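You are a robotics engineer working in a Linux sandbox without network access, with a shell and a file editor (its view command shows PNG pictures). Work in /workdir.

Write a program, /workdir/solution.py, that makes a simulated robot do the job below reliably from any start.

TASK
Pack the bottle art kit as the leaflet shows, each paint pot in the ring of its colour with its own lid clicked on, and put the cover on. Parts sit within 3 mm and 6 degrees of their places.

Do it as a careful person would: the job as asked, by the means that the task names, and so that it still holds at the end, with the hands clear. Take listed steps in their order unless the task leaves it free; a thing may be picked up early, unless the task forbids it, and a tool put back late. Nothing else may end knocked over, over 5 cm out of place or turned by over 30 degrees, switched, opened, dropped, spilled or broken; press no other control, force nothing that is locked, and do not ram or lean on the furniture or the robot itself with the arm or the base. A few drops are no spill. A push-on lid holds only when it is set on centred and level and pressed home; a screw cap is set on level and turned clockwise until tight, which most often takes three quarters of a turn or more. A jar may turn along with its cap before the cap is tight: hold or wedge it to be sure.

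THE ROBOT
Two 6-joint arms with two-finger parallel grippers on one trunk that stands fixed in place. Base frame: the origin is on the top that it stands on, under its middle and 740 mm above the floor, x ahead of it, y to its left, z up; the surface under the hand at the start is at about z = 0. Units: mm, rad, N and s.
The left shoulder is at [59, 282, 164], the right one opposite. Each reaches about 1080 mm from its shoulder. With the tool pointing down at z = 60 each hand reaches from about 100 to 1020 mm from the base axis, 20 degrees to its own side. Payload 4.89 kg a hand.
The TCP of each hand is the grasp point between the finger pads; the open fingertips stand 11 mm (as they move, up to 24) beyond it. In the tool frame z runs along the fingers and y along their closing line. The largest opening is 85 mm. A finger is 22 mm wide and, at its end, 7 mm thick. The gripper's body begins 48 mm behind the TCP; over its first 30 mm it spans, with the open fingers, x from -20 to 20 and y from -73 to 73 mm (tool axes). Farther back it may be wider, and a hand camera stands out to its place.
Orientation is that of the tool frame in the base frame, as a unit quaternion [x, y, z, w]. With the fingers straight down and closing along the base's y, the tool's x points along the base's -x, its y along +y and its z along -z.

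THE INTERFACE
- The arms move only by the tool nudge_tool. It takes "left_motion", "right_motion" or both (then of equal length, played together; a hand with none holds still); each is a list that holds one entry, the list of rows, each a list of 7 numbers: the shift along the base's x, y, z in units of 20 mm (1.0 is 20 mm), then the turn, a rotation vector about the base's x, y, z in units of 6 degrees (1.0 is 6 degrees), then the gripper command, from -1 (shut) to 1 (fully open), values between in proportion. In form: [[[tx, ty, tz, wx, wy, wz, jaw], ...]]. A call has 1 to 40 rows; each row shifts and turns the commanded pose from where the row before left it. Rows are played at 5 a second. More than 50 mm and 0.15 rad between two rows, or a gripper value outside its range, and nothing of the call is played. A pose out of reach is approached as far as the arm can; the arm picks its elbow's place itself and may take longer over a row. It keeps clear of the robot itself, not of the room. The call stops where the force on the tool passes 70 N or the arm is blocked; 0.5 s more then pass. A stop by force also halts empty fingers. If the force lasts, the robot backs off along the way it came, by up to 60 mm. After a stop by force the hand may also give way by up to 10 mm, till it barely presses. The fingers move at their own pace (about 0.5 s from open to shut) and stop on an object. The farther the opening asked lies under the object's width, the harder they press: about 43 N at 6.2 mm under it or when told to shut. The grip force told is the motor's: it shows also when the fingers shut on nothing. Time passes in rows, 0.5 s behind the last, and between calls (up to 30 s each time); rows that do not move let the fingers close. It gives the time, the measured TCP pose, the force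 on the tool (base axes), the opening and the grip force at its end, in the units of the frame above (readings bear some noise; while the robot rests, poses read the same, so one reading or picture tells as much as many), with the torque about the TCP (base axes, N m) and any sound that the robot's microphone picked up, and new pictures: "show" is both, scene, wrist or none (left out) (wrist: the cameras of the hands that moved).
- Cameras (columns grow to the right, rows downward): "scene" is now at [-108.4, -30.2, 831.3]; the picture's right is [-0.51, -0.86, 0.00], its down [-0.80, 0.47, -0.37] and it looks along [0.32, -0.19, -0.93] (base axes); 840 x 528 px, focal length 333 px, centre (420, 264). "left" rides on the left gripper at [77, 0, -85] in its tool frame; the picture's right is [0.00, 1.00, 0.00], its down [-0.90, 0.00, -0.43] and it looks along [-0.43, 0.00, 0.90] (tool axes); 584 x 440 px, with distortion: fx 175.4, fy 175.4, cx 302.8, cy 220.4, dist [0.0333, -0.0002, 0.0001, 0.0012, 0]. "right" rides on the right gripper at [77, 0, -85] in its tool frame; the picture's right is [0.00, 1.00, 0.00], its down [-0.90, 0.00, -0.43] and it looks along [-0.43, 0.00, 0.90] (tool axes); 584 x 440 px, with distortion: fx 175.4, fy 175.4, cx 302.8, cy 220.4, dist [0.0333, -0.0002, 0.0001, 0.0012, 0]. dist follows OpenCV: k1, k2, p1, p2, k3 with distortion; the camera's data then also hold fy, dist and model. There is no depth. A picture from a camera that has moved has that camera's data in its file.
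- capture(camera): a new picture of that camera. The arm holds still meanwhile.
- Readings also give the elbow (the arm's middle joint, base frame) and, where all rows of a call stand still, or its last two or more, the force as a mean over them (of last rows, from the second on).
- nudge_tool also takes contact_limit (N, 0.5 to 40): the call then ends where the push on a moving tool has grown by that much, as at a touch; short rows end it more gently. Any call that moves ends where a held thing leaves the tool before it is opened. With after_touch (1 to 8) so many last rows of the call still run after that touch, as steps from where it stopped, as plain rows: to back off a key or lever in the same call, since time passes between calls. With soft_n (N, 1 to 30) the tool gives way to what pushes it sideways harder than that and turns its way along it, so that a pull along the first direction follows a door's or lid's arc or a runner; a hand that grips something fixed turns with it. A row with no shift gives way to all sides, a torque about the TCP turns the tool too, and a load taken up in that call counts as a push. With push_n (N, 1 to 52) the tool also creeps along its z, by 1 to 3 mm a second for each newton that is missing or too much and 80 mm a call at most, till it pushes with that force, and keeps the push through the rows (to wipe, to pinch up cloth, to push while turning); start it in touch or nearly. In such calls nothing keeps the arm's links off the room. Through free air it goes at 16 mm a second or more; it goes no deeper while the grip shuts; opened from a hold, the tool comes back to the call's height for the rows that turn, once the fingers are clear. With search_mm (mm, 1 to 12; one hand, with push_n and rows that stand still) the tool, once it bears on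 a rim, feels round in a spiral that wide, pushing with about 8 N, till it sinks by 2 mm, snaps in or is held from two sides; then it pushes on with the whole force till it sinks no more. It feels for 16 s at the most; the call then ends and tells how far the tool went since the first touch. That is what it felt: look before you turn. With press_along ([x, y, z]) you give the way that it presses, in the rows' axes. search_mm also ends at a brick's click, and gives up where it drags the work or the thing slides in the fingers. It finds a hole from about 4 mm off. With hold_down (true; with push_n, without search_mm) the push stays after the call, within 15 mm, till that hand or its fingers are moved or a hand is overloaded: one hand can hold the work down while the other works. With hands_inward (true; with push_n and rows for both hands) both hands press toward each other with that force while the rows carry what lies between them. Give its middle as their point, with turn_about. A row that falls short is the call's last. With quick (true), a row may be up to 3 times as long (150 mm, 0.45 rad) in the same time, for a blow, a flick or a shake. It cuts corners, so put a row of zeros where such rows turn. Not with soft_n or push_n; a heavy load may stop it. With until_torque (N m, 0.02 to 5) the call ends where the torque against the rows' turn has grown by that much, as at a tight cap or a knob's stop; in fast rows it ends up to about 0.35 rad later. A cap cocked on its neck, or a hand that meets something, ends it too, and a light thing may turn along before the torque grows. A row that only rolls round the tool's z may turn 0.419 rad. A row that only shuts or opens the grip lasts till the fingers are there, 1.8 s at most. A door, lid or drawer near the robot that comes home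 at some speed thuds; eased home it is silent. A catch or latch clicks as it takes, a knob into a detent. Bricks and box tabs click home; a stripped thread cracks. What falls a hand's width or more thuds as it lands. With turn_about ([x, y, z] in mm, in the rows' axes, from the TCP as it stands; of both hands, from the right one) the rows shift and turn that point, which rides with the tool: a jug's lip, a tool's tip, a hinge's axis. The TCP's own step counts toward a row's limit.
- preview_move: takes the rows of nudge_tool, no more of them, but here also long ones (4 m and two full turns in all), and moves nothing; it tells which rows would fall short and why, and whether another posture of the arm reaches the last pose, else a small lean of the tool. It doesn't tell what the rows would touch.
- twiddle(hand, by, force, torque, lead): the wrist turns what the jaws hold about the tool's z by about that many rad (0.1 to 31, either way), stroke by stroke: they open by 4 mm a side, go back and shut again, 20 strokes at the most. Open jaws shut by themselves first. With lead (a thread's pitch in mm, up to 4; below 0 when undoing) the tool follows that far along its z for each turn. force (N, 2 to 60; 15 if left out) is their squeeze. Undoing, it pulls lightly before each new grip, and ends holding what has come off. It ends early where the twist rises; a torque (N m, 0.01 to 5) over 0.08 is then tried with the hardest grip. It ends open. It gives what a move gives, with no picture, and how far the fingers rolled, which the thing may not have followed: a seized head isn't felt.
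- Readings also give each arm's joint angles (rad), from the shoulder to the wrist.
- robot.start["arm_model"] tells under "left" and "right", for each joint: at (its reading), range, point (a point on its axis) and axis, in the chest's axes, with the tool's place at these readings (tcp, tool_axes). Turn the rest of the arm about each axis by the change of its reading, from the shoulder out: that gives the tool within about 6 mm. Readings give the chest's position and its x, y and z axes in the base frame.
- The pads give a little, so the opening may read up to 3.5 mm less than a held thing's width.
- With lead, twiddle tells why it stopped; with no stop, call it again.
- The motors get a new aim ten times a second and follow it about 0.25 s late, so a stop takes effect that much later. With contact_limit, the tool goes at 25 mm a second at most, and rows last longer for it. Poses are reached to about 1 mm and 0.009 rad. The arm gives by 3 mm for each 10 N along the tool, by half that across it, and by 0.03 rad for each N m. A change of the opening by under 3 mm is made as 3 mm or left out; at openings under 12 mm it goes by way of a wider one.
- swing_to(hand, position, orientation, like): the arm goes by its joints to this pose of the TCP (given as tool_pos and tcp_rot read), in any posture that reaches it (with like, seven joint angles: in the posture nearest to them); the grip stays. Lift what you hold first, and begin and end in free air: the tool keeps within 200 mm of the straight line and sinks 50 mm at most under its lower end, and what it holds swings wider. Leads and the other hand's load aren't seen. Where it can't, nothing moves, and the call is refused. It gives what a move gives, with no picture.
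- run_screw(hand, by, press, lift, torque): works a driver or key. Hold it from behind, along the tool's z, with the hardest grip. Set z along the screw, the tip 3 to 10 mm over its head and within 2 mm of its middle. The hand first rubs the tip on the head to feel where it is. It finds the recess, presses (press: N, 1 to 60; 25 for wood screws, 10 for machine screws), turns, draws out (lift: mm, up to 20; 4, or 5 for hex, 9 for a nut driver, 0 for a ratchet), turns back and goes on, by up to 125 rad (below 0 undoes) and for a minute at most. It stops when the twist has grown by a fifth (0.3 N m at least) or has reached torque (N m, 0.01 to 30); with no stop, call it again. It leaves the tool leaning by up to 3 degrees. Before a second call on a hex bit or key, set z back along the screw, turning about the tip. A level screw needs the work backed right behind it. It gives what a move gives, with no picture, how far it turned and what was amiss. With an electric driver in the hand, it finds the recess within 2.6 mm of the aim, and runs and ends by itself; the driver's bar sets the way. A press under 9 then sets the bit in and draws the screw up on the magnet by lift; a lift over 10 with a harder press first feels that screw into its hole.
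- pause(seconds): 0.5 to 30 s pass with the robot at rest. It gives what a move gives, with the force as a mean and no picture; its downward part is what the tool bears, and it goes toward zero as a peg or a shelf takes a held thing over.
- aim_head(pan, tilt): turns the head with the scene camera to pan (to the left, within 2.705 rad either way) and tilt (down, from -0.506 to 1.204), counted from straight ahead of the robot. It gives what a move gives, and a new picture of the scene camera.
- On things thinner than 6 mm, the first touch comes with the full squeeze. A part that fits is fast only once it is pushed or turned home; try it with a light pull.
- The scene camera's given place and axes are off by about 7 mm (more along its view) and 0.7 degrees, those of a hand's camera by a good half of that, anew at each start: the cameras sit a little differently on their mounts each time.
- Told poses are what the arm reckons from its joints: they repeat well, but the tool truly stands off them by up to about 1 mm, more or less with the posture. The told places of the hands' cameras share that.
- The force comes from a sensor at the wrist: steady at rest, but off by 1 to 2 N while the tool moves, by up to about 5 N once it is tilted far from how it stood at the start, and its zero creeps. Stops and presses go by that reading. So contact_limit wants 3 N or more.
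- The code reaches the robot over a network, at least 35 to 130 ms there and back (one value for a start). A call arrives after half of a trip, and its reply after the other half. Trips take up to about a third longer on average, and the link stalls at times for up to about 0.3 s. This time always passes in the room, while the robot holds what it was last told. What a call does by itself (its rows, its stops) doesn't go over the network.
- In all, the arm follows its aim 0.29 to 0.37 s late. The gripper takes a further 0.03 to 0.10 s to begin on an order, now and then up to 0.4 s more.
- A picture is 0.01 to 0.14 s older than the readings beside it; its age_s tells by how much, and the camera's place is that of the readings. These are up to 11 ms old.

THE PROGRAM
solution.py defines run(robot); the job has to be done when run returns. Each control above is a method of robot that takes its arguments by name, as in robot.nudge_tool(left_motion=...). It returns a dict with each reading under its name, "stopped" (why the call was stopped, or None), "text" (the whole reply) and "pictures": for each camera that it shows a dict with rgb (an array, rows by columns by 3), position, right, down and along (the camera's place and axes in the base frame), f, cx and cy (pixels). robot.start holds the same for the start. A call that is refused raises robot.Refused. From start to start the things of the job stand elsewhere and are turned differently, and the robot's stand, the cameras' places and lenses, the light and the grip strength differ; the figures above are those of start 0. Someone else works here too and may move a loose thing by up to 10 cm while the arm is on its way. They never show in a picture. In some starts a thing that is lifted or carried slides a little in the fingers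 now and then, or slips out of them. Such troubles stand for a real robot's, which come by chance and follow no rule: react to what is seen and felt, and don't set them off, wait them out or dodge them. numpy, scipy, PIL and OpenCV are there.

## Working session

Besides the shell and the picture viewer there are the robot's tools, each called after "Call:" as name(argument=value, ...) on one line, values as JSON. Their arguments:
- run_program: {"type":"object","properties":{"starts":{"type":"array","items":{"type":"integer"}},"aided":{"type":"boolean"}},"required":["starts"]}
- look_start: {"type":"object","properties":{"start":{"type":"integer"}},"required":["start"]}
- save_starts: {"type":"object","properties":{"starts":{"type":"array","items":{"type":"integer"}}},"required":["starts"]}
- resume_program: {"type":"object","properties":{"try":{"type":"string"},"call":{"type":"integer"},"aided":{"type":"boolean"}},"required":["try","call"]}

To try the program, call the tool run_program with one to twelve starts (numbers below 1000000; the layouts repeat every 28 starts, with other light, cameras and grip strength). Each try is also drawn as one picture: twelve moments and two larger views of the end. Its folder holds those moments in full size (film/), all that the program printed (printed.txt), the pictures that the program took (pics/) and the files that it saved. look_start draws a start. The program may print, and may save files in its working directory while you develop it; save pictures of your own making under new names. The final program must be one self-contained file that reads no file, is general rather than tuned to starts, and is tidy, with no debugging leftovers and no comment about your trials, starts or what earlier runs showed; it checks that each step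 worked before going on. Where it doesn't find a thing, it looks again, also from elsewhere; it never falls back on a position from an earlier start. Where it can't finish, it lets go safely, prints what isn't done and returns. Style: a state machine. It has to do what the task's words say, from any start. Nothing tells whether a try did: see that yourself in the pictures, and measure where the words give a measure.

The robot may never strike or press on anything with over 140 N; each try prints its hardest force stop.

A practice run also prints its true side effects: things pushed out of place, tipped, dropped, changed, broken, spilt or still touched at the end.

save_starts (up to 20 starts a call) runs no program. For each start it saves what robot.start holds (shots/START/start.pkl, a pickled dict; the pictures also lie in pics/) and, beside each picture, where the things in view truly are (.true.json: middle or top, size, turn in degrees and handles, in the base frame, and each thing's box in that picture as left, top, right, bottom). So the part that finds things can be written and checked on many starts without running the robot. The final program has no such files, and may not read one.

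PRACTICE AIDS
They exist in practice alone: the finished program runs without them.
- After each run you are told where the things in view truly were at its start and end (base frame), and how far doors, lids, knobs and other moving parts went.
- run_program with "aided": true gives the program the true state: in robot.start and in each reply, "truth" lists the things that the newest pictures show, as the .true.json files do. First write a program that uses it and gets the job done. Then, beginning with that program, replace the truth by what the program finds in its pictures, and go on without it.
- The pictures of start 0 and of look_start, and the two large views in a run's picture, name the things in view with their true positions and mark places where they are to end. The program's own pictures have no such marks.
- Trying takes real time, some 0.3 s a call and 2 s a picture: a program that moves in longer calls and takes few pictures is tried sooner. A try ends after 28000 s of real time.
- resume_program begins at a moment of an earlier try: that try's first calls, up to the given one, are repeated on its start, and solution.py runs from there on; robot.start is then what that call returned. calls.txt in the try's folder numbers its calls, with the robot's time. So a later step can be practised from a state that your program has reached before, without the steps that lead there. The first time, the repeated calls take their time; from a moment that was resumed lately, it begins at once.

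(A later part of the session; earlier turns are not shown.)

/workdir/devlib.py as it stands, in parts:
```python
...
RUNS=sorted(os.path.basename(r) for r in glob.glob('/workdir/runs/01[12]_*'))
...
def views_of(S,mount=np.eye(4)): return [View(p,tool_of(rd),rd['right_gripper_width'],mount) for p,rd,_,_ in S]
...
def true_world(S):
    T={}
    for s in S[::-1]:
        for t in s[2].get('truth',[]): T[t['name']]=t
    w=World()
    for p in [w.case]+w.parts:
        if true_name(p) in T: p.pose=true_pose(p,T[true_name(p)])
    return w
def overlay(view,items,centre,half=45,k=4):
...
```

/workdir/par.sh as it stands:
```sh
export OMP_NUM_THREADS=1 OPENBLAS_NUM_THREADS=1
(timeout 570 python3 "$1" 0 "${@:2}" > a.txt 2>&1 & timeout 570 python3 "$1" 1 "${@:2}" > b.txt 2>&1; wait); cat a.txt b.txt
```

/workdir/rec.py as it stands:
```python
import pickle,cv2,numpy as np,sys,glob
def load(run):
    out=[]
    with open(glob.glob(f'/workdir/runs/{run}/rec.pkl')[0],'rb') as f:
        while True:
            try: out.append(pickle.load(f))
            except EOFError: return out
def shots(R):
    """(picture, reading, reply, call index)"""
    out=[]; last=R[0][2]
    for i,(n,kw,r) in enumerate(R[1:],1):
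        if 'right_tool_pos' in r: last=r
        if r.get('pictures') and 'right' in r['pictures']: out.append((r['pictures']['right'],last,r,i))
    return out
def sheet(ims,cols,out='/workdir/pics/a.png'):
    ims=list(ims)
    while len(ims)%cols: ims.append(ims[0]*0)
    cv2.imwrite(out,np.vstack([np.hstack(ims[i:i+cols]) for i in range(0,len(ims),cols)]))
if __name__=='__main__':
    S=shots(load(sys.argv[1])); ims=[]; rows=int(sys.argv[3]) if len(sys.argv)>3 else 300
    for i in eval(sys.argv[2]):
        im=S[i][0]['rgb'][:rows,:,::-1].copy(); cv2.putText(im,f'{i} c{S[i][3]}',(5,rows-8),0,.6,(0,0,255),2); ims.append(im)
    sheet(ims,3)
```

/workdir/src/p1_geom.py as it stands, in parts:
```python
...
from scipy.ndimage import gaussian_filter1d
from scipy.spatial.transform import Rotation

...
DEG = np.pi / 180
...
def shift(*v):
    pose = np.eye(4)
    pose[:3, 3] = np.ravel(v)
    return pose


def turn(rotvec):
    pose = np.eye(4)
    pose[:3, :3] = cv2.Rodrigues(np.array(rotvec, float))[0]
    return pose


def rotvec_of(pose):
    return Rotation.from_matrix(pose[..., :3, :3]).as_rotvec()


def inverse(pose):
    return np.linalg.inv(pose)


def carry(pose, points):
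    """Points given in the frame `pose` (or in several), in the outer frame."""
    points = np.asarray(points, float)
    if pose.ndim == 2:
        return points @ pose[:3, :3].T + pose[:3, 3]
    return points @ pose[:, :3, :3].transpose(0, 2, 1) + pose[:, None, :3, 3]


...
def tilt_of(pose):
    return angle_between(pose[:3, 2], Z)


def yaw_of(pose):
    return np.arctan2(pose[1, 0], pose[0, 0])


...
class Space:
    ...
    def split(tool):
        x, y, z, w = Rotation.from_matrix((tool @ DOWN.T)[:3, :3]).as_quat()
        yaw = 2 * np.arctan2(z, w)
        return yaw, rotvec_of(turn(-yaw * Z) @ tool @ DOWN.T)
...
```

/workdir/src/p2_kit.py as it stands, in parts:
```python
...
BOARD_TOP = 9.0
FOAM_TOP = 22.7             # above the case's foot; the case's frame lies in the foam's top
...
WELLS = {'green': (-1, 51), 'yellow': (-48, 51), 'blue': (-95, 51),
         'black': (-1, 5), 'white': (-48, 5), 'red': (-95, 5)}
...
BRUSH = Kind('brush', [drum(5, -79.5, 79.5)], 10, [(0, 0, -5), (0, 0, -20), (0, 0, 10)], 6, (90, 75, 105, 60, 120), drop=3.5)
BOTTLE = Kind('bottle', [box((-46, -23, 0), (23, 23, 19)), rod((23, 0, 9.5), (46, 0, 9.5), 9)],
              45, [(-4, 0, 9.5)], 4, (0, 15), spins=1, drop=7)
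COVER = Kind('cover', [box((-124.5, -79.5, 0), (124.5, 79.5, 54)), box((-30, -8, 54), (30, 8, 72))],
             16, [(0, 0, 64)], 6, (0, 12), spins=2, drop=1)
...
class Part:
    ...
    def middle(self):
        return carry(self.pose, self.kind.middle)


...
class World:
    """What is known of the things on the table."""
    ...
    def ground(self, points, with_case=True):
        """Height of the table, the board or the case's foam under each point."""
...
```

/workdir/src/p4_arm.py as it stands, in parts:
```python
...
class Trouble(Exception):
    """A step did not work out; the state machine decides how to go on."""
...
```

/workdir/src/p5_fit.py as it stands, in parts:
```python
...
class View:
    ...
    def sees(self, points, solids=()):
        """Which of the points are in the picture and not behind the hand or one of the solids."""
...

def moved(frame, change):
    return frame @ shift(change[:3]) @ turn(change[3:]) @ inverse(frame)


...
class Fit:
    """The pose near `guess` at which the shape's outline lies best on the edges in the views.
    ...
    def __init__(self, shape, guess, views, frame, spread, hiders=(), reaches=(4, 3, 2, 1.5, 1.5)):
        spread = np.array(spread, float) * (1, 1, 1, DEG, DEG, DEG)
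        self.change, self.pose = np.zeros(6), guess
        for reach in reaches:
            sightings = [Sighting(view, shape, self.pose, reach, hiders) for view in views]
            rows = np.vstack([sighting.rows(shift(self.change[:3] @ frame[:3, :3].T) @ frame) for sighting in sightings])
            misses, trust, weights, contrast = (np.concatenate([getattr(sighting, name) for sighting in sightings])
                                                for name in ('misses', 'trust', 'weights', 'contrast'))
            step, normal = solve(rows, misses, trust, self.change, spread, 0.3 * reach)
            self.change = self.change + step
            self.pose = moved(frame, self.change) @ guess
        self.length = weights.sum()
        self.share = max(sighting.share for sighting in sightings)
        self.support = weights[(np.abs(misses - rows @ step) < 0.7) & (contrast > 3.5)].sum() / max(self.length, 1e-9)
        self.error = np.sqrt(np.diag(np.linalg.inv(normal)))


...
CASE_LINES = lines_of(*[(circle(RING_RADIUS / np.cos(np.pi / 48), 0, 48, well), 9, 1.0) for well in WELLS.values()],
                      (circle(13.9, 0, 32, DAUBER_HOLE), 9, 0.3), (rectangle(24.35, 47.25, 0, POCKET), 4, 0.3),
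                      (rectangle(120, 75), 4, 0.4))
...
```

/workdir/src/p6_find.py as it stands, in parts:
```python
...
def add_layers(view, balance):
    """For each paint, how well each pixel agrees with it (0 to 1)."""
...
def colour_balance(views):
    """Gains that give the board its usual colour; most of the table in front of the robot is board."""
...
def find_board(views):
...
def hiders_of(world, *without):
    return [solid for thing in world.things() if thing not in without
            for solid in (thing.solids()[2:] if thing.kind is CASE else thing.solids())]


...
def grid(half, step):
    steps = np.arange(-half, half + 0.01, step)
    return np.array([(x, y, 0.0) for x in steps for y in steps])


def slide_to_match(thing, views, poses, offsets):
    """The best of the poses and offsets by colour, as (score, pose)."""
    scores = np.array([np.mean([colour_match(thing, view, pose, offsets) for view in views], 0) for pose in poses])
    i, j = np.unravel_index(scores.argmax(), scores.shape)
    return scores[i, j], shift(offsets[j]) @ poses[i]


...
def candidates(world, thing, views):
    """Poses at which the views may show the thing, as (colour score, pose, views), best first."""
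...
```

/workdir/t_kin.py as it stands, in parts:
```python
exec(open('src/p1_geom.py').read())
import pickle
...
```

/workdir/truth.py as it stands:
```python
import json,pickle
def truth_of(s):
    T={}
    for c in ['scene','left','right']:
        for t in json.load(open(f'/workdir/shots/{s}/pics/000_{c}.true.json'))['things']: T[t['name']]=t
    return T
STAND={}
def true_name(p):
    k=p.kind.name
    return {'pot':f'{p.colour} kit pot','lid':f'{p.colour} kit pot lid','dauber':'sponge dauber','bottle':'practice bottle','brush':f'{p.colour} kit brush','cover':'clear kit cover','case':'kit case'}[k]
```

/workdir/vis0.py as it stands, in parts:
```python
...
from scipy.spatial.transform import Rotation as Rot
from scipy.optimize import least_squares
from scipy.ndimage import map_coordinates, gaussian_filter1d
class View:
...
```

View /workdir/start0/pics/000_scene.png

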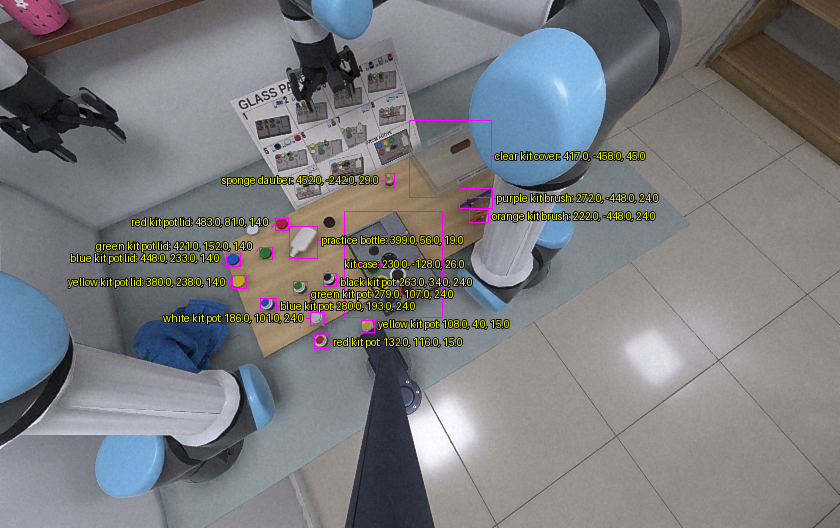

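```bash
cd /workdir; python3 rec.py 012_start13 "[0,1,2,3,8,9,12,13,14,15,16,17]" 290; python3 - <<'E'
from truth import *
for k,t in truth_of(13).items(): print(k,{a:b for a,b in t.items() if a not in('name','box')})
E
```

```text
kit case {'centre': [262.0, -78.0, 26.0], 'size': [252.0, 162.0, 34.0], 'yaw': -90.0, 'tilt': 0, 'foot_top_z': [9.0, 43.0]}
blue kit pot {'centre': [305.0, 302.0, 24.0], 'size': [28.0, 28.0, 30.0], 'yaw': 63.0, 'tilt': 0, 'foot_top_z': [9.0, 39.0]}
yellow kit pot {'centre': [147.0, 129.0, 15.0], 'size': [28.0, 28.0, 30.0], 'yaw': -140.0, 'tilt': 0, 'foot_top_z': [0.0, 30.0]}
green kit pot {'centre': [337.0, 247.0, 24.0], 'size': [28.0, 28.0, 30.0], 'yaw': -21.0, 'tilt': 0, 'foot_top_z': [9.0, 39.0]}
red kit pot {'centre': [194.0, 229.0, 24.0], 'size': [28.0, 28.0, 30.0], 'yaw': -25.0, 'tilt': 0, 'foot_top_z': [9.0, 39.0]}
black kit pot {'centre': [284.0, 254.0, 24.0], 'size': [28.0, 28.0, 30.0], 'yaw': -8.0, 'tilt': 0, 'foot_top_z': [9.0, 39.0]}
practice bottle {'centre': [441.0, -37.0, 19.0], 'size': [46.0, 92.0, 19.0], 'yaw': 113.0, 'tilt': 0, 'foot_top_z': [9.0, 28.0]}
sponge dauber {'centre': [452.0, -107.0, 29.0], 'size': [26.0, 26.0, 40.0], 'yaw': -151.0, 'tilt': 0, 'foot_top_z': [9.0, 49.0]}
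orange kit brush {'centre': [222.0, -348.0, 24.0], 'size': [159.0, 10.0, 10.0], 'yaw': -90.0, 'tilt': 9, 'foot_top_z': [18.0, 30.0]}
purple kit brush {'centre': [272.0, -348.0, 24.0], 'size': [159.0, 10.0, 10.0], 'yaw': -90.0, 'tilt': 9, 'foot_top_z': [18.0, 30.0]}
clear kit cover {'centre': [417.0, -358.0, 45.0], 'size': [249.0, 159.0, 72.0], 'yaw': -90.0, 'tilt': 0, 'foot_top_z': [9.0, 81.0]}
blue kit pot lid {'centre': [415.0, 49.0, 14.0], 'size': [31.0, 31.0, 11.0], 'yaw': -165.0, 'tilt': 0, 'foot_top_z': [9.0, 20.0]}
yellow kit pot lid {'centre': [471.0, 251.0, 14.0], 'size': [31.0, 31.0, 11.0], 'yaw': 38.0, 'tilt': 0, 'foot_top_z': [9.0, 20.0]}
green kit pot lid {'centre': [474.0, 47.0, 14.0], 'size': [31.0, 31.0, 11.0], 'yaw': 6.0, 'tilt': 0, 'foot_top_z': [9.0, 20.0]}
red kit pot lid {'centre': [512.0, 195.0, 12.0], 'size': [31.0, 31.0, 11.0], 'yaw': 112.0, 'tilt': 30, 'foot_top_z': [-3.0, 27.0]}
white kit pot lid {'centre': [393.0, 213.0, 14.0], 'size': [31.0, 31.0, 11.0], 'yaw': -18.0, 'tilt': 0, 'foot_top_z': [9.0, 20.0]}
```

View /workdir/pics/a.png

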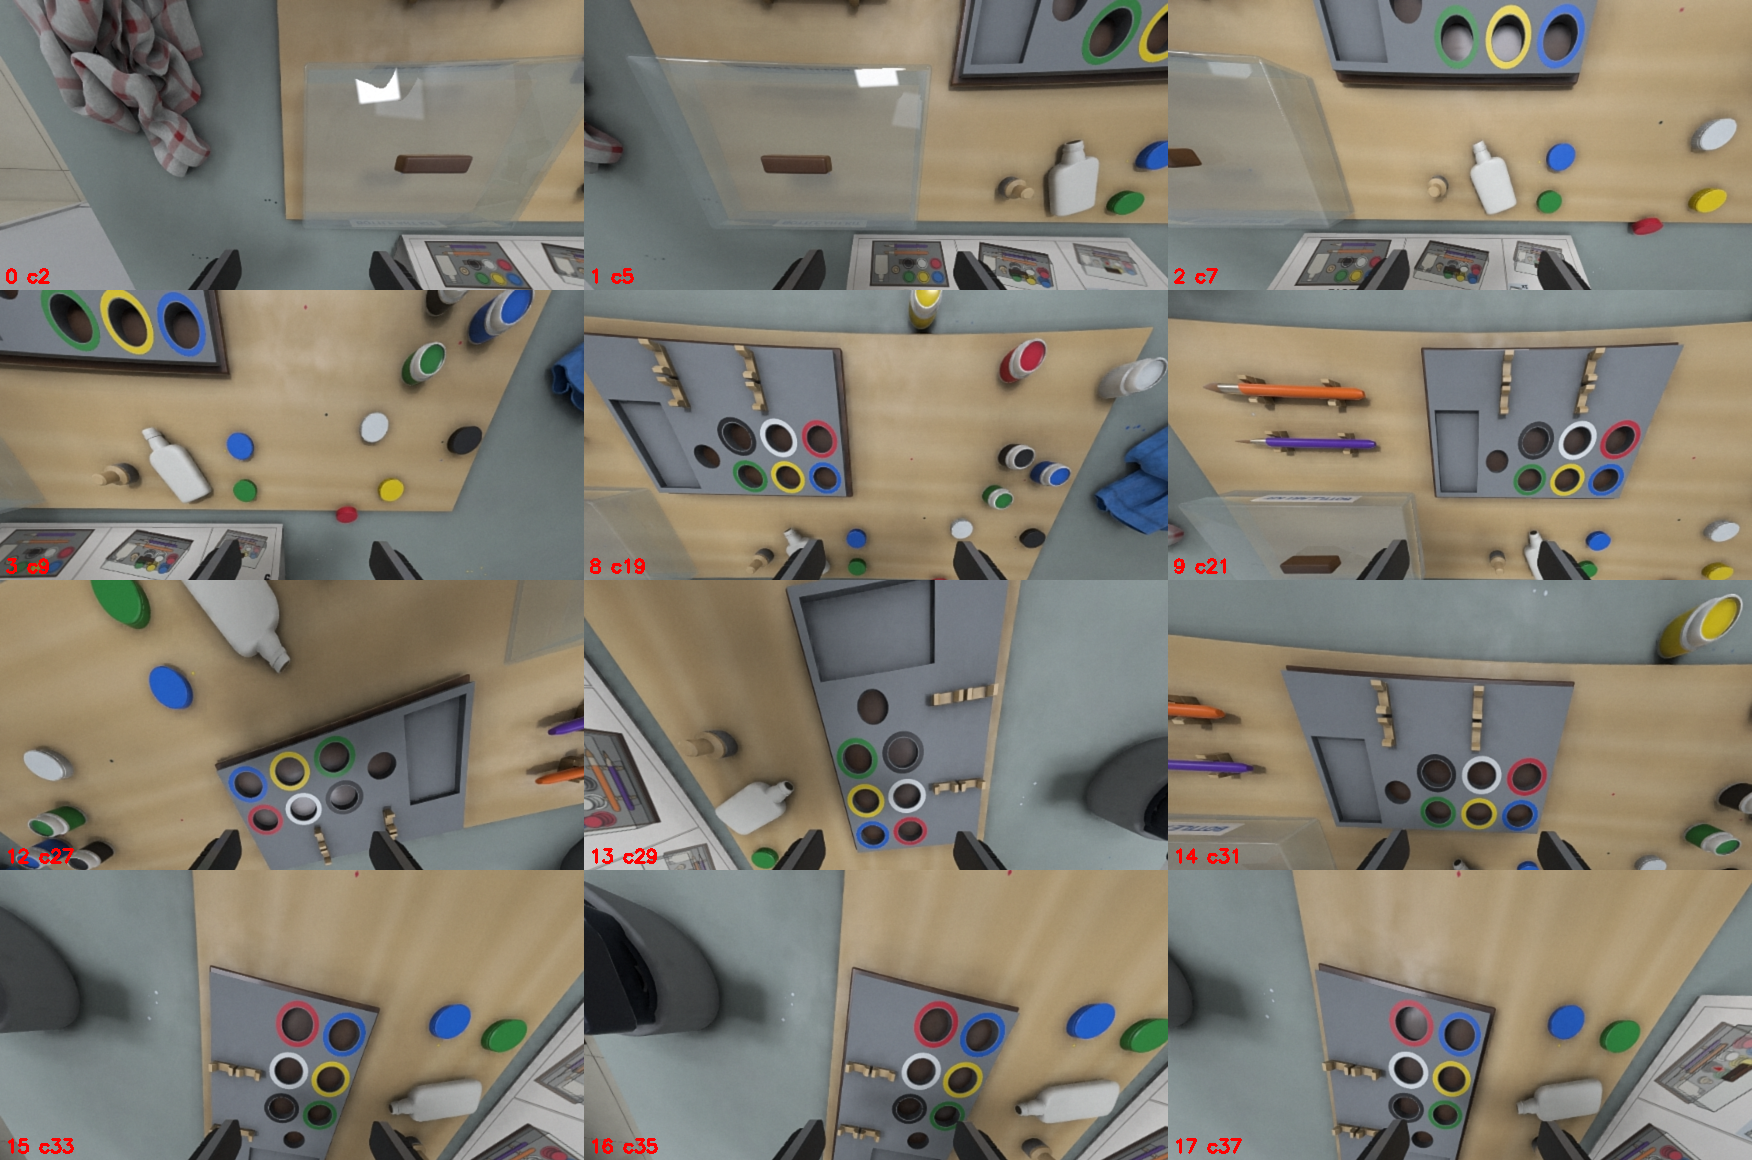

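```bash
cd /workdir; python3 - <<'E'
s=open('src/p5_fit.py').read()
s=s.replace("""        self.error = np.sqrt(np.diag(np.linalg.inv(normal)))
""","""        self.covariance = np.linalg.inv(normal)
        self.error = np.sqrt(np.diag(self.covariance))
""")
s=s.replace("""def moved(frame, change):
    return frame @ shift(change[:3]) @ turn(change[3:]) @ inverse(frame)
""","""def motion(change):
    return shift(change[:3]) @ turn(change[3:])


def moved(frame, change):
    return frame @ motion(change) @ inverse(frame)
""")
open('src/p5_fit.py','w').write(s)
s=open('src/p1_geom.py').read()
s=s.replace("from scipy.spatial.transform","from scipy.optimize import least_squares\nfrom scipy.spatial.transform")
open('src/p1_geom.py','w').write(s)
open('src/p6_find.py','a').write('''

def calibrate(world, close_views, far_views):
    """How the camera truly sits on the hand, and the case's pose, from views of the case with the hand turned."""
    guess, sights = world.case.pose, []
    for view, slack in [(view, 0.15) for view in close_views] + [(view, 0.8) for view in far_views]:
        if view.sees(carry(guess, [(*well, 0) for well in WELLS.values()])).sum() >= 4:
            pose = slide_to_match(world.case, [view], [guess], grid(16, 2))[1]
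            fit = Fit(CASE_LINES, pose, [view], pose, (4, 4, 6, 2, 2, 3), hiders_of(world), (3, 3, 2.5, 2, 2, 1.5, 1.5))
            if fit.support > 0.55:
                noise = fit.covariance + np.diag(np.array([slack] * 3 + [0.1 * DEG] * 3) ** 2)
                sights.append((view, fit.pose, np.linalg.cholesky(np.linalg.inv(noise)).T))
            LOG('  cal view', slack, fit.support, fit.share, fit.change * (1, 1, 1, 57, 57, 57), fit.error * (1, 1, 1, 57, 57, 57))  #DBG
    if sum(view in close_views for view, _, _ in sights) < 3:
        raise Trouble('the case is not seen clearly enough to check the camera by it')
    foot = np.array([(x, y, -FOAM_TOP) for x in np.linspace(-126, 126, 85) for y in np.linspace(-81, 81, 55)])

    def misfit(change):
        mount, case = motion(change[:6]), guess @ motion(change[6:])
        errors = [inverse(case) @ view.told @ mount @ inverse(view.camera) @ pose for view, pose, _ in sights]
        return np.concatenate([change[:6] / ([3.0] * 3 + [0.4 * DEG] * 3)]
                              + [weigh @ np.r_[error[:3, 3], rotvec_of(error)] for error, (_, _, weigh) in zip(errors, sights)])

    change = least_squares(misfit, np.zeros(12), loss='soft_l1', f_scale=2, x_scale=[1, 1, 1, DEG, DEG, DEG] * 2).x
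    LOG('  misfit', misfit(change).reshape(-1, 6))  #DBG
    return motion(change[:6]), guess @ motion(change[6:])
''')
E
cat >> devlib.py <<'E'
VERB=False
def LOG(*a):
    if VERB: print(*[np.round(x,2) if isinstance(x,(np.ndarray,np.floating,float)) else x for x in a])
E
cat > t7.py <<'E'
from devlib import *
import devlib,time,sys,pickle
devlib.VERB=len(sys.argv)>2
for run in (RUNS[int(sys.argv[1])::2] if len(sys.argv)<3 else [sys.argv[2]]):
    S=shots(load(run)); tw=true_world(S[:12]); V=views_of(S[:16]); bal=colour_balance(V[:12])
    for v in V: add_layers(v,bal)
    w=World(); w.board=find_board(V[:12]); w.case.pose=candidates(w,w.case,V[:12])[0][1]
    t0=time.time()
    try: m,c=calibrate(w,V[12:16],V[:12])
    except Trouble as e: print(run,e); continue
    d=c[:3,3]-tw.case.pose[:3,3]
    print(run[9:],'mount',m[:3,3],rotvec_of(m)/DEG,'case err',d,round(c[2,3],2),'tilt',c[:2,2]/DEG,tw.case.pose[:2,2]/DEG,'yaw',round((yaw_of(c)-yaw_of(tw.case.pose))/DEG,1),round(time.time()-t0,1))
E
bash par.sh t7.py; python3 t7.py 0 012_start13
```

```text
0 mount [ 1.8  -4.08 -1.53] [-0.51  0.11  0.1 ] case err [ 0.48  0.4  -7.28] 24.42 tilt [ 0.11 -0.  ] [0. 0.] yaw 0.2 0.3
19 mount [ 0.81 -1.64 -0.53] [-0.03  0.15 -0.15] case err [0.24 0.97 3.4 ] 35.1 tilt [-0.23 -0.13] [0. 0.] yaw -0.4 0.4
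10 mount [ 2.26 -1.02 -0.55] [-0.15  0.75  0.02] case err [-0.38 -0.41 -4.99] 26.71 tilt [-0.02 -0.01] [0. 0.] yaw -0.2 0.4
13 mount [-1.43  3.6   0.98] [ 0.21  0.04 -0.7 ] case err [0.76 0.67 2.72] 34.42 tilt [-0.09 -0.04] [0. 0.] yaw -0.1 0.4
18 mount [-2.84 -5.63 -1.8 ] [0.03 0.23 0.3 ] case err [ 0.29  0.4  -3.57] 28.13 tilt [-0.04  0.11] [0. 0.] yaw -0.2 0.4
23 mount [1.92 3.43 1.27] [ 0.38 -0.16 -0.37] case err [-0.37 -0.62  1.85] 33.54 tilt [-3.92 -0.1 ] [-4.  0.] yaw 0.1 0.3
012_start4 the case is not seen clearly enough to check the camera by it
6 mount [2.83 3.6  1.51] [0.16 0.31 0.16] case err [-0.57  0.44  3.81] 33.5 tilt [-3.49  0.09] [-4.  0.] yaw 0.4 0.2
1 mount [ 2.08 -0.42  0.06] [-0.12  0.18  0.46] case err [ 0.58 -0.13 -1.53] 29.14 tilt [-5.83  0.03] [-5.99  0.  ] yaw 0.1 0.3
8 mount [-1.55  2.07  0.83] [0.26 0.27 0.01] case err [ 0.21 -0.87  4.6 ] 36.3 tilt [ 0.28 -0.54] [0. 0.] yaw -0.1 0.3
11 mount [2.41 7.05 2.44] [-0.03  0.35  0.02] case err [ 0.33 -0.26  2.8 ] 33.49 tilt [-3.86 -0.09] [-4.  0.] yaw -0.4 0.4
14 mount [ 4.58 -2.18 -1.49] [-0.1  -0.25  0.08] case err [ 0.01 -0.49 -4.86] 26.84 tilt [ 0.07 -0.05] [0. 0.] yaw -0.3 0.2
22 mount [2.59 1.38 0.51] [0.02 0.11 0.24] case err [ 0.89 -0.66  0.65] 32.34 tilt [-3.82 -0.05] [-4.  0.] yaw -0.2 0.2
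25 mount [3.32 2.88 1.23] [-0.44  0.27 -0.14] case err [ 0.45 -0.5   0.53] 32.23 tilt [ 0.02 -0.03] [0. 0.] yaw -0.0 0.3
5 mount [-4.53 -1.43 -0.73] [-0.    0.43 -0.05] case err [-0.61 -0.84 -7.93] 23.77 tilt [ 0.13 -0.01] [0. 0.] yaw -0.0 0.3
7 mount [-2.26  1.99  0.96] [-0.19 -0.17  0.11] case err [-0.75 -0.33 -6.39] 25.31 tilt [ 0.02 -0.03] [0. 0.] yaw 0.0 0.3
  cal view 0.15 0.99 0.99 [ 0.61  0.84  2.61 -0.19 -0.1  -0.67] [0.11 0.11 0.2  0.23 0.13 0.08]
  cal view 0.15 1.0 0.94 [ 0.83 -1.39  2.35 -0.14  0.36 -0.75] [0.11 0.1  0.19 0.25 0.14 0.08]
  cal view 0.15 1.0 0.99 [-1.02 -0.77  2.07  0.23  0.34 -0.72] [0.12 0.1  0.18 0.23 0.13 0.07]
  cal view 0.15 1.0 0.97 [-0.94 -0.65  2.2   0.3  -0.17 -0.75] [0.11 0.14 0.25 0.32 0.17 0.1 ]
  cal view 0.8 1.0 0.61 [-1.39 -0.26 -0.07  0.33  0.1  -0.78] [0.79 0.27 0.55 0.27 0.21 0.21]
  cal view 0.8 0.99 0.86 [-2.14 -1.5   0.94  0.4   0.36 -0.75] [0.95 0.56 0.82 0.28 0.16 0.18]
  cal view 0.8 0.97 0.71 [-2.23 -3.58  2.03  0.3   0.31 -0.76] [0.32 0.48 0.66 0.37 0.27 0.22]
  cal view 0.8 1.0 0.98 [-1.43 -0.09  1.15  0.26  0.32 -0.7 ] [0.22 0.1  0.31 0.23 0.12 0.08]
  cal view 0.8 0.98 0.99 [ 2.24 -1.32  2.92  0.25  0.14 -0.72] [0.15 0.12 0.29 0.27 0.17 0.08]
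  misfit [[-0.48  1.2   0.33  0.53  0.09 -1.75]
 [ 0.27  0.19  0.11  0.    0.33  0.5 ]
 [-1.1   0.28  0.46 -0.01  0.41 -0.14]
 [ 0.39 -0.88 -0.07 -0.25  0.15  0.09]
 [ 0.13  0.64 -0.52 -0.27 -0.31 -0.11]
 [ 0.01 -0.3  -0.46  0.58 -0.89 -0.19]
 [ 0.17 -0.23 -0.28  0.39  0.34 -0.1 ]
 [ 0.09 -0.03  0.08  0.05  0.08 -0.11]
 [ 0.5  -0.15 -0.2  -0.22  0.07  0.23]
 [ 0.12 -0.23  0.44 -0.19 -0.82  0.06]]
13 mount [-1.43  3.6   0.98] [ 0.21  0.04 -0.7 ] case err [0.76 0.67 2.72] 34.42 tilt [-0.09 -0.04] [0. 0.] yaw -0.1 0.3
```

```bash
cd /workdir; python3 t7.py 0 012_start4; python3 rec.py 012_start4 "[8,9,10,12,13,14,15,16,17]" 290; cat runs/012_start4/log.txt | head -20
```

```text
  cal view 0.15 0.63 0.99 [ 1.73  1.59  4.01  0.09  3.12 -0.81] [0.16 0.14 0.29 0.38 0.19 0.11]
  cal view 0.15 0.42 0.96 [ 0.75 -0.27  0.29  0.76  1.04  0.34] [0.27 0.19 0.44 0.55 0.25 0.15]
  cal view 0.15 0.44 0.97 [ 0.95 -2.42  0.78  3.6  -0.84 -0.61] [0.2  0.23 0.44 0.47 0.27 0.17]
  cal view 0.15 1.0 0.91 [-3.7  -1.09  9.85  0.28  0.19 -0.6 ] [0.11 0.13 0.28 0.3  0.25 0.09]
  cal view 0.8 0.94 0.77 [-8.86 -4.75  6.33  0.03 -0.27 -0.58] [1.81 0.92 1.06 0.27 0.22 0.25]
  cal view 0.8 0.98 0.74 [-8.51 -6.87  8.65 -0.05  0.01 -0.65] [0.86 0.57 0.86 0.26 0.21 0.2 ]
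  cal view 0.8 0.98 0.86 [-9.86 -1.63  9.58 -0.1   0.   -0.55] [0.44 0.13 0.34 0.21 0.15 0.12]
  cal view 0.8 0.77 1.0 [ 1.66 -2.75  6.85  0.93  2.93 -0.36] [0.15 0.18 0.55 0.54 0.39 0.13]
  cal view 0.8 0.98 0.93 [ 0.44 -7.5   9.33 -0.11  0.16 -0.58] [0.25 0.4  0.53 0.37 0.36 0.24]
  cal view 0.8 0.98 0.74 [12.72 -2.72 10.76 -0.35  0.51 -0.57] [0.37 0.1  0.37 0.26 0.16 0.11]
012_start4 the case is not seen clearly enough to check the camera by it
left [1.571, 0.003, 0.0, 0.344, 0.344, 1.571, 0.002] 10.3
look 39 red lid
look 41 blue pot
look 43 white lid
look 45 yellow lid
look 47 green pot
look 49 white pot
look 51 red pot
look 53 green lid
look 55 black pot
look 57 yellow pot
look 59 blue lid
look 61 white bottle
look 63 sponge dauber
look 65 purple brush
look 67 orange brush
look 69 clear cover
EXP 70
clock 122.6 real 1798588015.65 1798588156.94
```

View /workdir/pics/a.png

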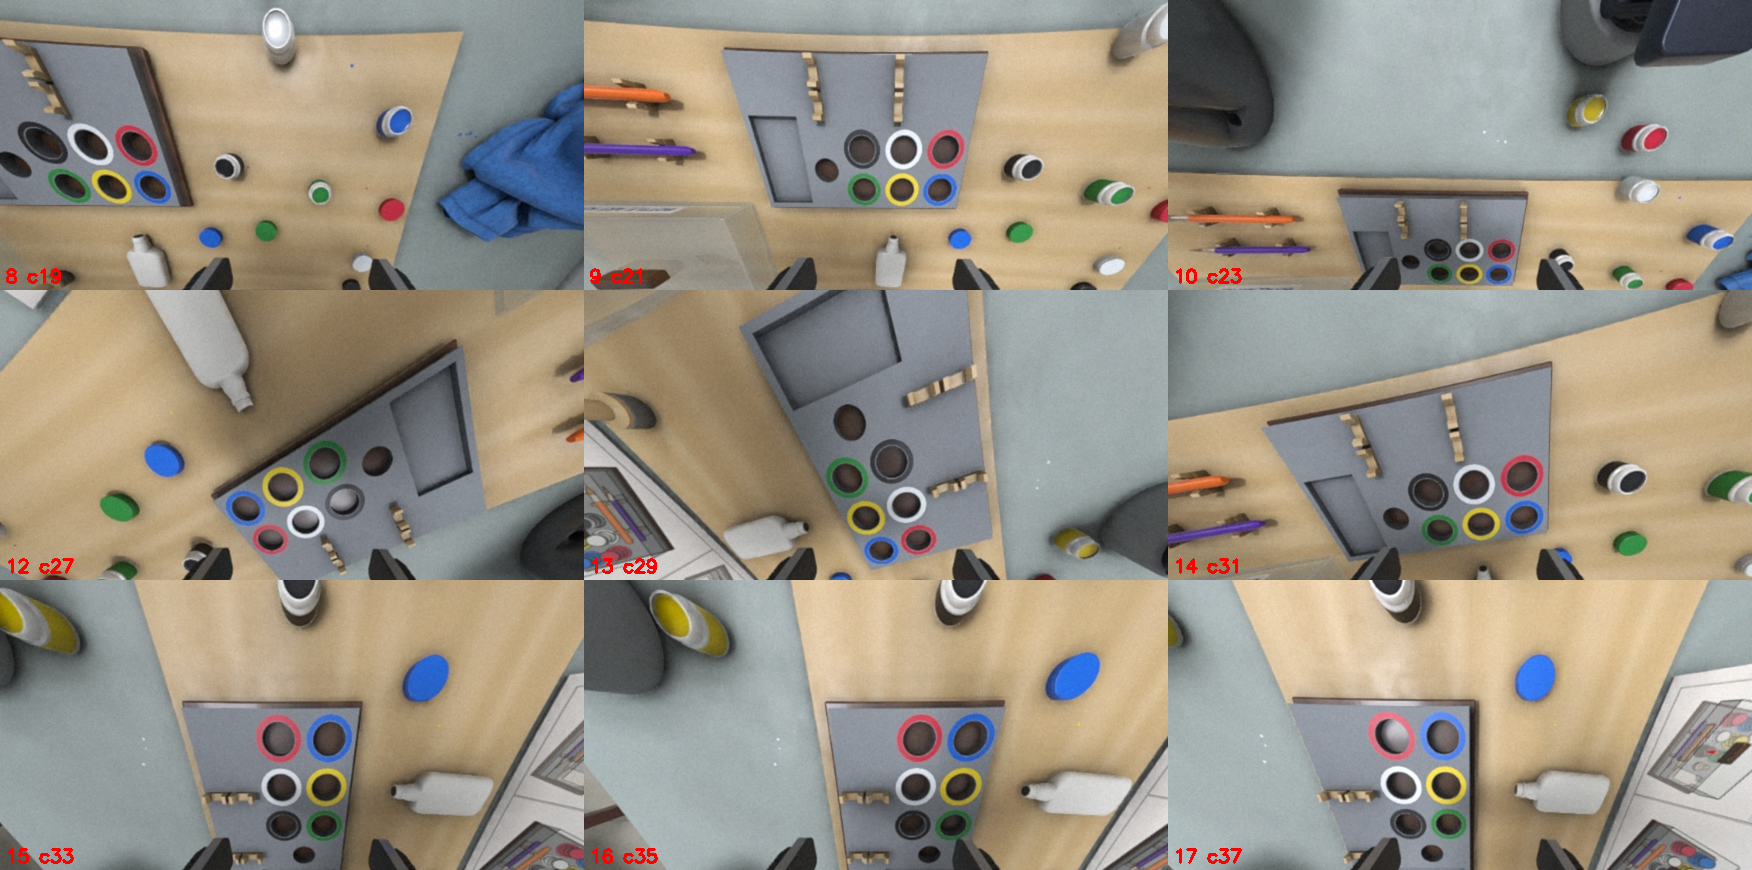

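```bash
cd /workdir; python3 - <<'E'
s=open('src/p6_find.py').read()
s=s[:s.index('def calibrate')]
s+='''def sight_case(world, view, guess):
    """The case as one view shows it, where the guess may be off by a finger's width; None if it is not borne out."""
    offsets = np.vstack([grid(18, 2) + z * Z for z in range(-15, 16, 3)])
    pose = slide_to_match(world.case, [view], [guess @ turn(a * DEG * X) for a in (-4, 0, 4)], offsets)[1]
    fit = Fit(CASE_LINES, pose, [view], pose, (4, 4, 6, 3, 2, 3), hiders_of(world), (3, 3, 2.5, 2.5, 2, 2, 1.5, 1.5))
    return fit if fit.support > 0.7 else None


def calibrate(world, close_views, far_views):
    """How the camera truly sits on the hand, and the case's pose, from views of the case with the hand turned."""
    guess, sights = world.case.pose, []
    for view, slack in [(view, 0.15) for view in close_views] + [(view, 0.8) for view in far_views]:
        fit = view.sees(carry(guess, [(*well, 0) for well in WELLS.values()])).sum() >= 4 and sight_case(world, view, guess)
        if fit:
            noise = fit.covariance + np.diag(np.array([slack] * 3 + [0.1 * DEG] * 3) ** 2)
            sights.append((view, fit.pose, np.linalg.cholesky(np.linalg.inv(noise)).T))
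    if sum(view in close_views for view, _, _ in sights) < 3:
        raise Trouble('the case is not seen clearly enough to check the camera by it')
    foot = np.array([(x, y, -FOAM_TOP) for x in np.linspace(-126, 126, 9) for y in np.linspace(-81, 81, 82)])
    on_board = world.ground(carry(sights[0][1], foot), with_case=False) > 0

    def misfit(change):
        mount, case = motion(change[:6]), guess @ motion(change[6:])
        errors = [inverse(case) @ view.told @ mount @ inverse(view.camera) @ pose for view, pose, _ in sights]
        sunk = np.percentile(carry(case, foot[on_board])[:, 2] - BOARD_TOP, 50 if tilt_of(case) < 1.2 * DEG else 0)
        return np.concatenate([change[:6] / ([5.0] * 3 + [0.4 * DEG] * 3), [sunk / 0.3]]
                              + [weigh @ np.r_[error[:3, 3], rotvec_of(error)] for error, (_, _, weigh) in zip(errors, sights)])

    change = least_squares(misfit, np.zeros(12), loss='soft_l1', f_scale=2, x_scale=[1, 1, 1, DEG, DEG, DEG] * 2).x
    LOG('calibrated', len(sights), change[:3], change[3:6] / DEG, np.abs(misfit(change)).max())  #DBG
    return motion(change[:6]), guess @ motion(change[6:])
'''
open('src/p6_find.py','w').write(s)
s=open('t7.py').read()
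s+="    pickle.dump((m,c,w.board,bal),open(f'cal/{run}.pkl','wb'))\n"
open('t7.py','w').write(s)
E
mkdir -p cal; bash par.sh t7.py
```

```text
0 mount [ 1.84 -0.86 -8.21] [-0.49  0.1   0.1 ] case err [0.45 0.39 0.08] 31.78 tilt [0.12 0.02] [0. 0.] yaw 0.2 1.7
19 mount [ 1.22 -2.87  2.83] [ 0.05 -0.01 -0.2 ] case err [ 0.15  0.91 -0.06] 31.64 tilt [-0.08  0.04] [0. 0.] yaw -0.4 2.1
10 mount [ 2.25  1.1  -5.03] [-0.16  0.75  0.02] case err [-0.38 -0.41 -0.03] 31.67 tilt [-0.02 -0.01] [0. 0.] yaw -0.2 2.4
13 mount [-1.41  2.36  3.44] [ 0.19  0.03 -0.68] case err [0.74 0.68 0.01] 31.71 tilt [-0.08 -0.03] [0. 0.] yaw -0.1 1.9
18 mount [-2.87 -4.13 -4.98] [0.02 0.23 0.3 ] case err [ 0.28  0.4  -0.05] 31.65 tilt [-0.04  0.1 ] [0. 0.] yaw -0.2 2.2
23 mount [1.93 2.6  2.73] [ 0.31 -0.18 -0.35] case err [-0.32 -0.69  0.33] 32.01 tilt [-3.99 -0.13] [-4.  0.] yaw 0.1 1.6
4 mount [ 1.4  -1.75 10.86] [-0.22  0.07 -0.56] case err [ 0.26 -0.85  0.03] 31.73 tilt [ 0.01 -0.  ] [0. 0.] yaw -0.1 2.1
6 mount [2.84 2.05 4.85] [0.17 0.31 0.16] case err [-0.57  0.45  0.1 ] 29.78 tilt [-3.48  0.08] [-4.  0.] yaw 0.4 1.5
1 mount [ 2.11  0.23 -1.3 ] [-0.12  0.16  0.46] case err [ 0.57 -0.13 -0.07] 30.6 tilt [-5.98  0.03] [-5.99  0.  ] yaw 0.1 1.8
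8 mount [-0.68 -0.93  5.72] [-0.01  0.02 -0.13] case err [ 0.23 -1.    0.02] 31.72 tilt [ 0.05 -0.09] [0. 0.] yaw -0.1 1.9
11 mount [2.01 6.02 4.19] [-0.12  0.45  0.08] case err [ 0.39 -0.17  1.18] 31.86 tilt [-3.81 -0.32] [-4.  0.] yaw -0.5 2.0
14 mount [ 4.57  0.35 -6.11] [ 0.03 -0.25  0.04] case err [ 0.   -0.58  0.05] 31.75 tilt [0.09 0.02] [0. 0.] yaw -0.3 1.3
22 mount [2.68 1.17 1.27] [0.03 0.11 0.23] case err [ 1.01 -0.59 -0.12] 31.57 tilt [-3.8  -0.06] [-4.  0.] yaw -0.2 1.2
25 mount [3.34 2.67 1.7 ] [-0.43  0.27 -0.13] case err [ 0.45 -0.5   0.  ] 31.7 tilt [ 0.03 -0.03] [0. 0.] yaw -0.0 1.8
5 mount [-4.58  2.15 -8.02] [ 0.04  0.43 -0.1 ] case err [-0.55 -0.86 -0.02] 31.68 tilt [ 0.1  -0.02] [0. 0.] yaw 0.0 2.2
7 mount [-2.23  4.87 -4.85] [-0.16 -0.18  0.1 ] case err [-0.75 -0.36 -0.01] 31.69 tilt [ 0.01 -0.  ] [0. 0.] yaw 0.0 2.3
```

```bash
cd /workdir; cat >> devlib.py <<'E'
import pickle
def setup(run,n=12):
    S=shots(load(run)); tw=true_world(S[:12]); m,c,board,bal=pickle.load(open(f'/workdir/cal/{run}.pkl','rb'))
    V=views_of(S[:n],m)
    for v in V: add_layers(v,bal)
    w=World(); w.board=tw.board=board; w.case.pose=c
    return S,tw,V,w,m,bal
E
cat > t8.py <<'E'
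from devlib import *
import time,sys
for run in RUNS[int(sys.argv[1])::2]:
    S,tw,V,w,m,bal=setup(run); t0=time.time(); out=[]
    for p,t in zip(w.parts,tw.parts):
        c=candidates(w,p,V)
        if t.pose is None: out.append(f'{p}: no truth'); continue
        good=[x for x in c if np.linalg.norm(carry(x[1],p.kind.middle)-t.middle())<9]
        bad=[x for x in c if np.linalg.norm(carry(x[1],p.kind.middle)-t.middle())>=(9 if p.kind is not BRUSH else 40)]
        g=good[0][0] if good else 0; b=bad[0][0] if bad else 0
        if g<b+0.1 or g<0.5: out.append(f'{p} {g:.2f}/{b:.2f}')
    print(run[9:],round(time.time()-t0),'; '.join(out))
E
bash par.sh t8.py
```

```text
0 11 yellow pot 0.53/0.44; blue pot 0.55/0.45; white pot 0.62/0.69; red pot 0.56/0.48; black lid: no truth; white lid: no truth; sponge dauber 0.00/0.71
19 10 yellow pot 0.54/0.45; blue pot 0.59/0.52; white pot 0.81/0.82; black lid: no truth; white lid: no truth; sponge dauber 0.00/0.74
10 12 green pot 0.56/0.47; white pot 0.48/0.75; black lid: no truth; white lid: no truth; sponge dauber 0.00/0.71
13 10 green pot 0.60/0.51; yellow pot 0.53/0.48; white pot 0.62/0.84; black lid: no truth; sponge dauber 0.00/0.72
18 11 white pot 0.78/0.81; black lid: no truth; white lid: no truth; sponge dauber 0.59/0.69
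23 10 green pot 0.53/0.45; yellow pot 0.49/0.47; blue pot 0.51/0.50; black pot 0.52/0.45; white pot 0.44/0.75; black lid: no truth; sponge dauber 0.00/0.71
4 10 green pot 0.54/0.50; yellow pot 0.45/0.42; blue pot 0.50/0.43; white pot 0.63/0.76; black lid: no truth; sponge dauber 0.00/0.72
6 12 blue pot 0.54/0.46; white pot 0.57/0.81; black lid: no truth; white lid: no truth; sponge dauber 0.00/0.68
1 11 green pot 0.61/0.51; yellow pot 0.52/0.44; white pot 0.62/0.82; red pot 0.47/0.43; black lid: no truth; white lid: no truth; sponge dauber 0.00/0.62
8 11 green pot 0.53/0.43; yellow pot 0.50/0.47; blue pot 0.54/0.45; white pot 0.64/0.81; red pot 0.00/0.42; black lid: no truth; sponge dauber 0.00/0.81
11 12 green pot 0.57/0.53; yellow pot 0.49/0.46; blue pot 0.52/0.48; yellow lid 0.00/0.71; white pot 0.61/0.80; black lid: no truth; white lid: no truth; sponge dauber 0.67/0.80
14 10 white pot 0.62/0.76; black lid: no truth; sponge dauber 0.84/0.75
22 10 yellow pot 0.52/0.44; blue pot 0.54/0.51; white pot 0.72/0.71; red pot 0.42/0.47; black lid: no truth; sponge dauber 0.63/0.72; orange brush 0.81/0.71
25 10 yellow pot 0.00/0.53; white pot 0.58/0.64; black lid: no truth; white lid: no truth; sponge dauber 0.00/0.69
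5 10 yellow pot 0.46/0.43; blue pot 0.55/0.47; white pot 0.48/0.73; black lid: no truth; white lid: no truth; sponge dauber 0.75/0.73
7 12 yellow pot 0.49/0.44; blue pot 0.59/0.50; white pot 0.47/0.85; red pot 0.55/0.48; black lid: no truth; white lid: no truth; sponge dauber 0.00/0.79; white bottle 0.00/0.57
```

```bash
cd /workdir; cat > t9.py <<'E'
from devlib import *
import sys
def close_views(run,m,bal):
    R=load(run); S=shots(R); out={}
    for l in open(f'/workdir/runs/{run}/log.txt'):
        if l.startswith('look'):
            a=l.split(); s=[x for x in S if x[3]==int(a[1])]; v=views_of(s,m)[0]; add_layers(v,bal); out[' '.join(a[2:])]=v
    return out
if __name__=='__main__':
    ims=[]; kind=eval(sys.argv[1])
    for run in [f'012_start{s}' for s in eval(sys.argv[2])]:
        S,tw,V,w,m,bal=setup(run); C=close_views(run,m,bal)
        for t in tw.parts:
            if t.kind is kind and t.pose is not None and str(t) in C:
                v=C[str(t)]; fr=shift(t.middle())
                f=Fit(kind.mesh,t.pose,[v],fr,(2,2,.3,.1,.1,.1 if kind.round and tilt_of(t.pose)<.1 else 3),hiders_of(tw,t))
                print(run[9:],t,f.change*(1,1,1,57,57,57),round(f.support,2),round(f.length),round(f.share,2))
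                half={BRUSH:90,BOTTLE:60,COVER:60}.get(kind,36)
                ims.append(overlay(v,[(kind.mesh,f.pose,hiders_of(tw,t))],t.middle(),half,288/half/2) if 0 else cv2.resize(overlay(v,[(kind.mesh,f.pose,hiders_of(tw,t))],t.middle(),half,4 if half<50 else 3),(288,288) if half<50 else (432,432)))
    sheet(ims,6 if ims[0].shape[0]<300 else 4)
E
python3 t9.py POT "[13,11,22]"
```

```text
13 green pot [ 0.52  0.2   0.02 -0.01  0.    0.  ] 0.75 103 1.0
13 yellow pot [ 1.61  1.76  0.09 -0.   -0.01 -0.  ] 0.87 103 1.0
13 blue pot [ 0.72  0.07  0.05 -0.01 -0.    0.  ] 0.8 103 1.0
13 black pot [ 0.75  0.16  0.   -0.01 -0.    0.  ] 0.75 103 1.0
13 white pot [ 0.43  0.53 -0.01 -0.    0.    0.  ] 0.11 105 1.0
13 red pot [ 0.8   0.58 -0.   -0.   -0.   -0.  ] 0.68 104 1.0
11 green pot [ 1.36 -0.78  0.1  -0.   -0.    0.  ] 0.7 104 1.0
11 yellow pot [ 1.02 -1.43  0.11 -0.   -0.    0.  ] 0.81 104 1.0
11 blue pot [ 1.35 -0.92  0.09  0.   -0.01 -0.  ] 0.65 103 1.0
11 black pot [ 0.61 -1.2   0.09 -0.01 -0.    0.  ] 0.72 103 1.0
11 white pot [ 0.57 -0.94  0.06  0.    0.   -0.  ] 0.79 103 1.0
11 red pot [ 1.12 -0.41  0.08 -0.    0.    0.2 ] 0.59 107 1.0
22 green pot [ 1.93 -1.08  0.04 -0.01  0.   -0.  ] 0.7 103 1.0
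22 yellow pot [ 2.21  0.02  0.08  0.   -0.01 -0.  ] 0.78 103 1.0
22 blue pot [ 1.88 -1.09  0.04 -0.01 -0.   -0.  ] 0.7 103 1.0
22 black pot [ 2.16 -0.25  0.1  -0.   -0.01 -0.  ] 0.8 101 1.0
22 white pot [ 1.08  0.21  0.01 -0.    0.   -0.48] 0.68 77 1.0
22 red pot [ 1.37  0.71  0.03  0.   -0.01  0.  ] 0.78 91 1.0
```

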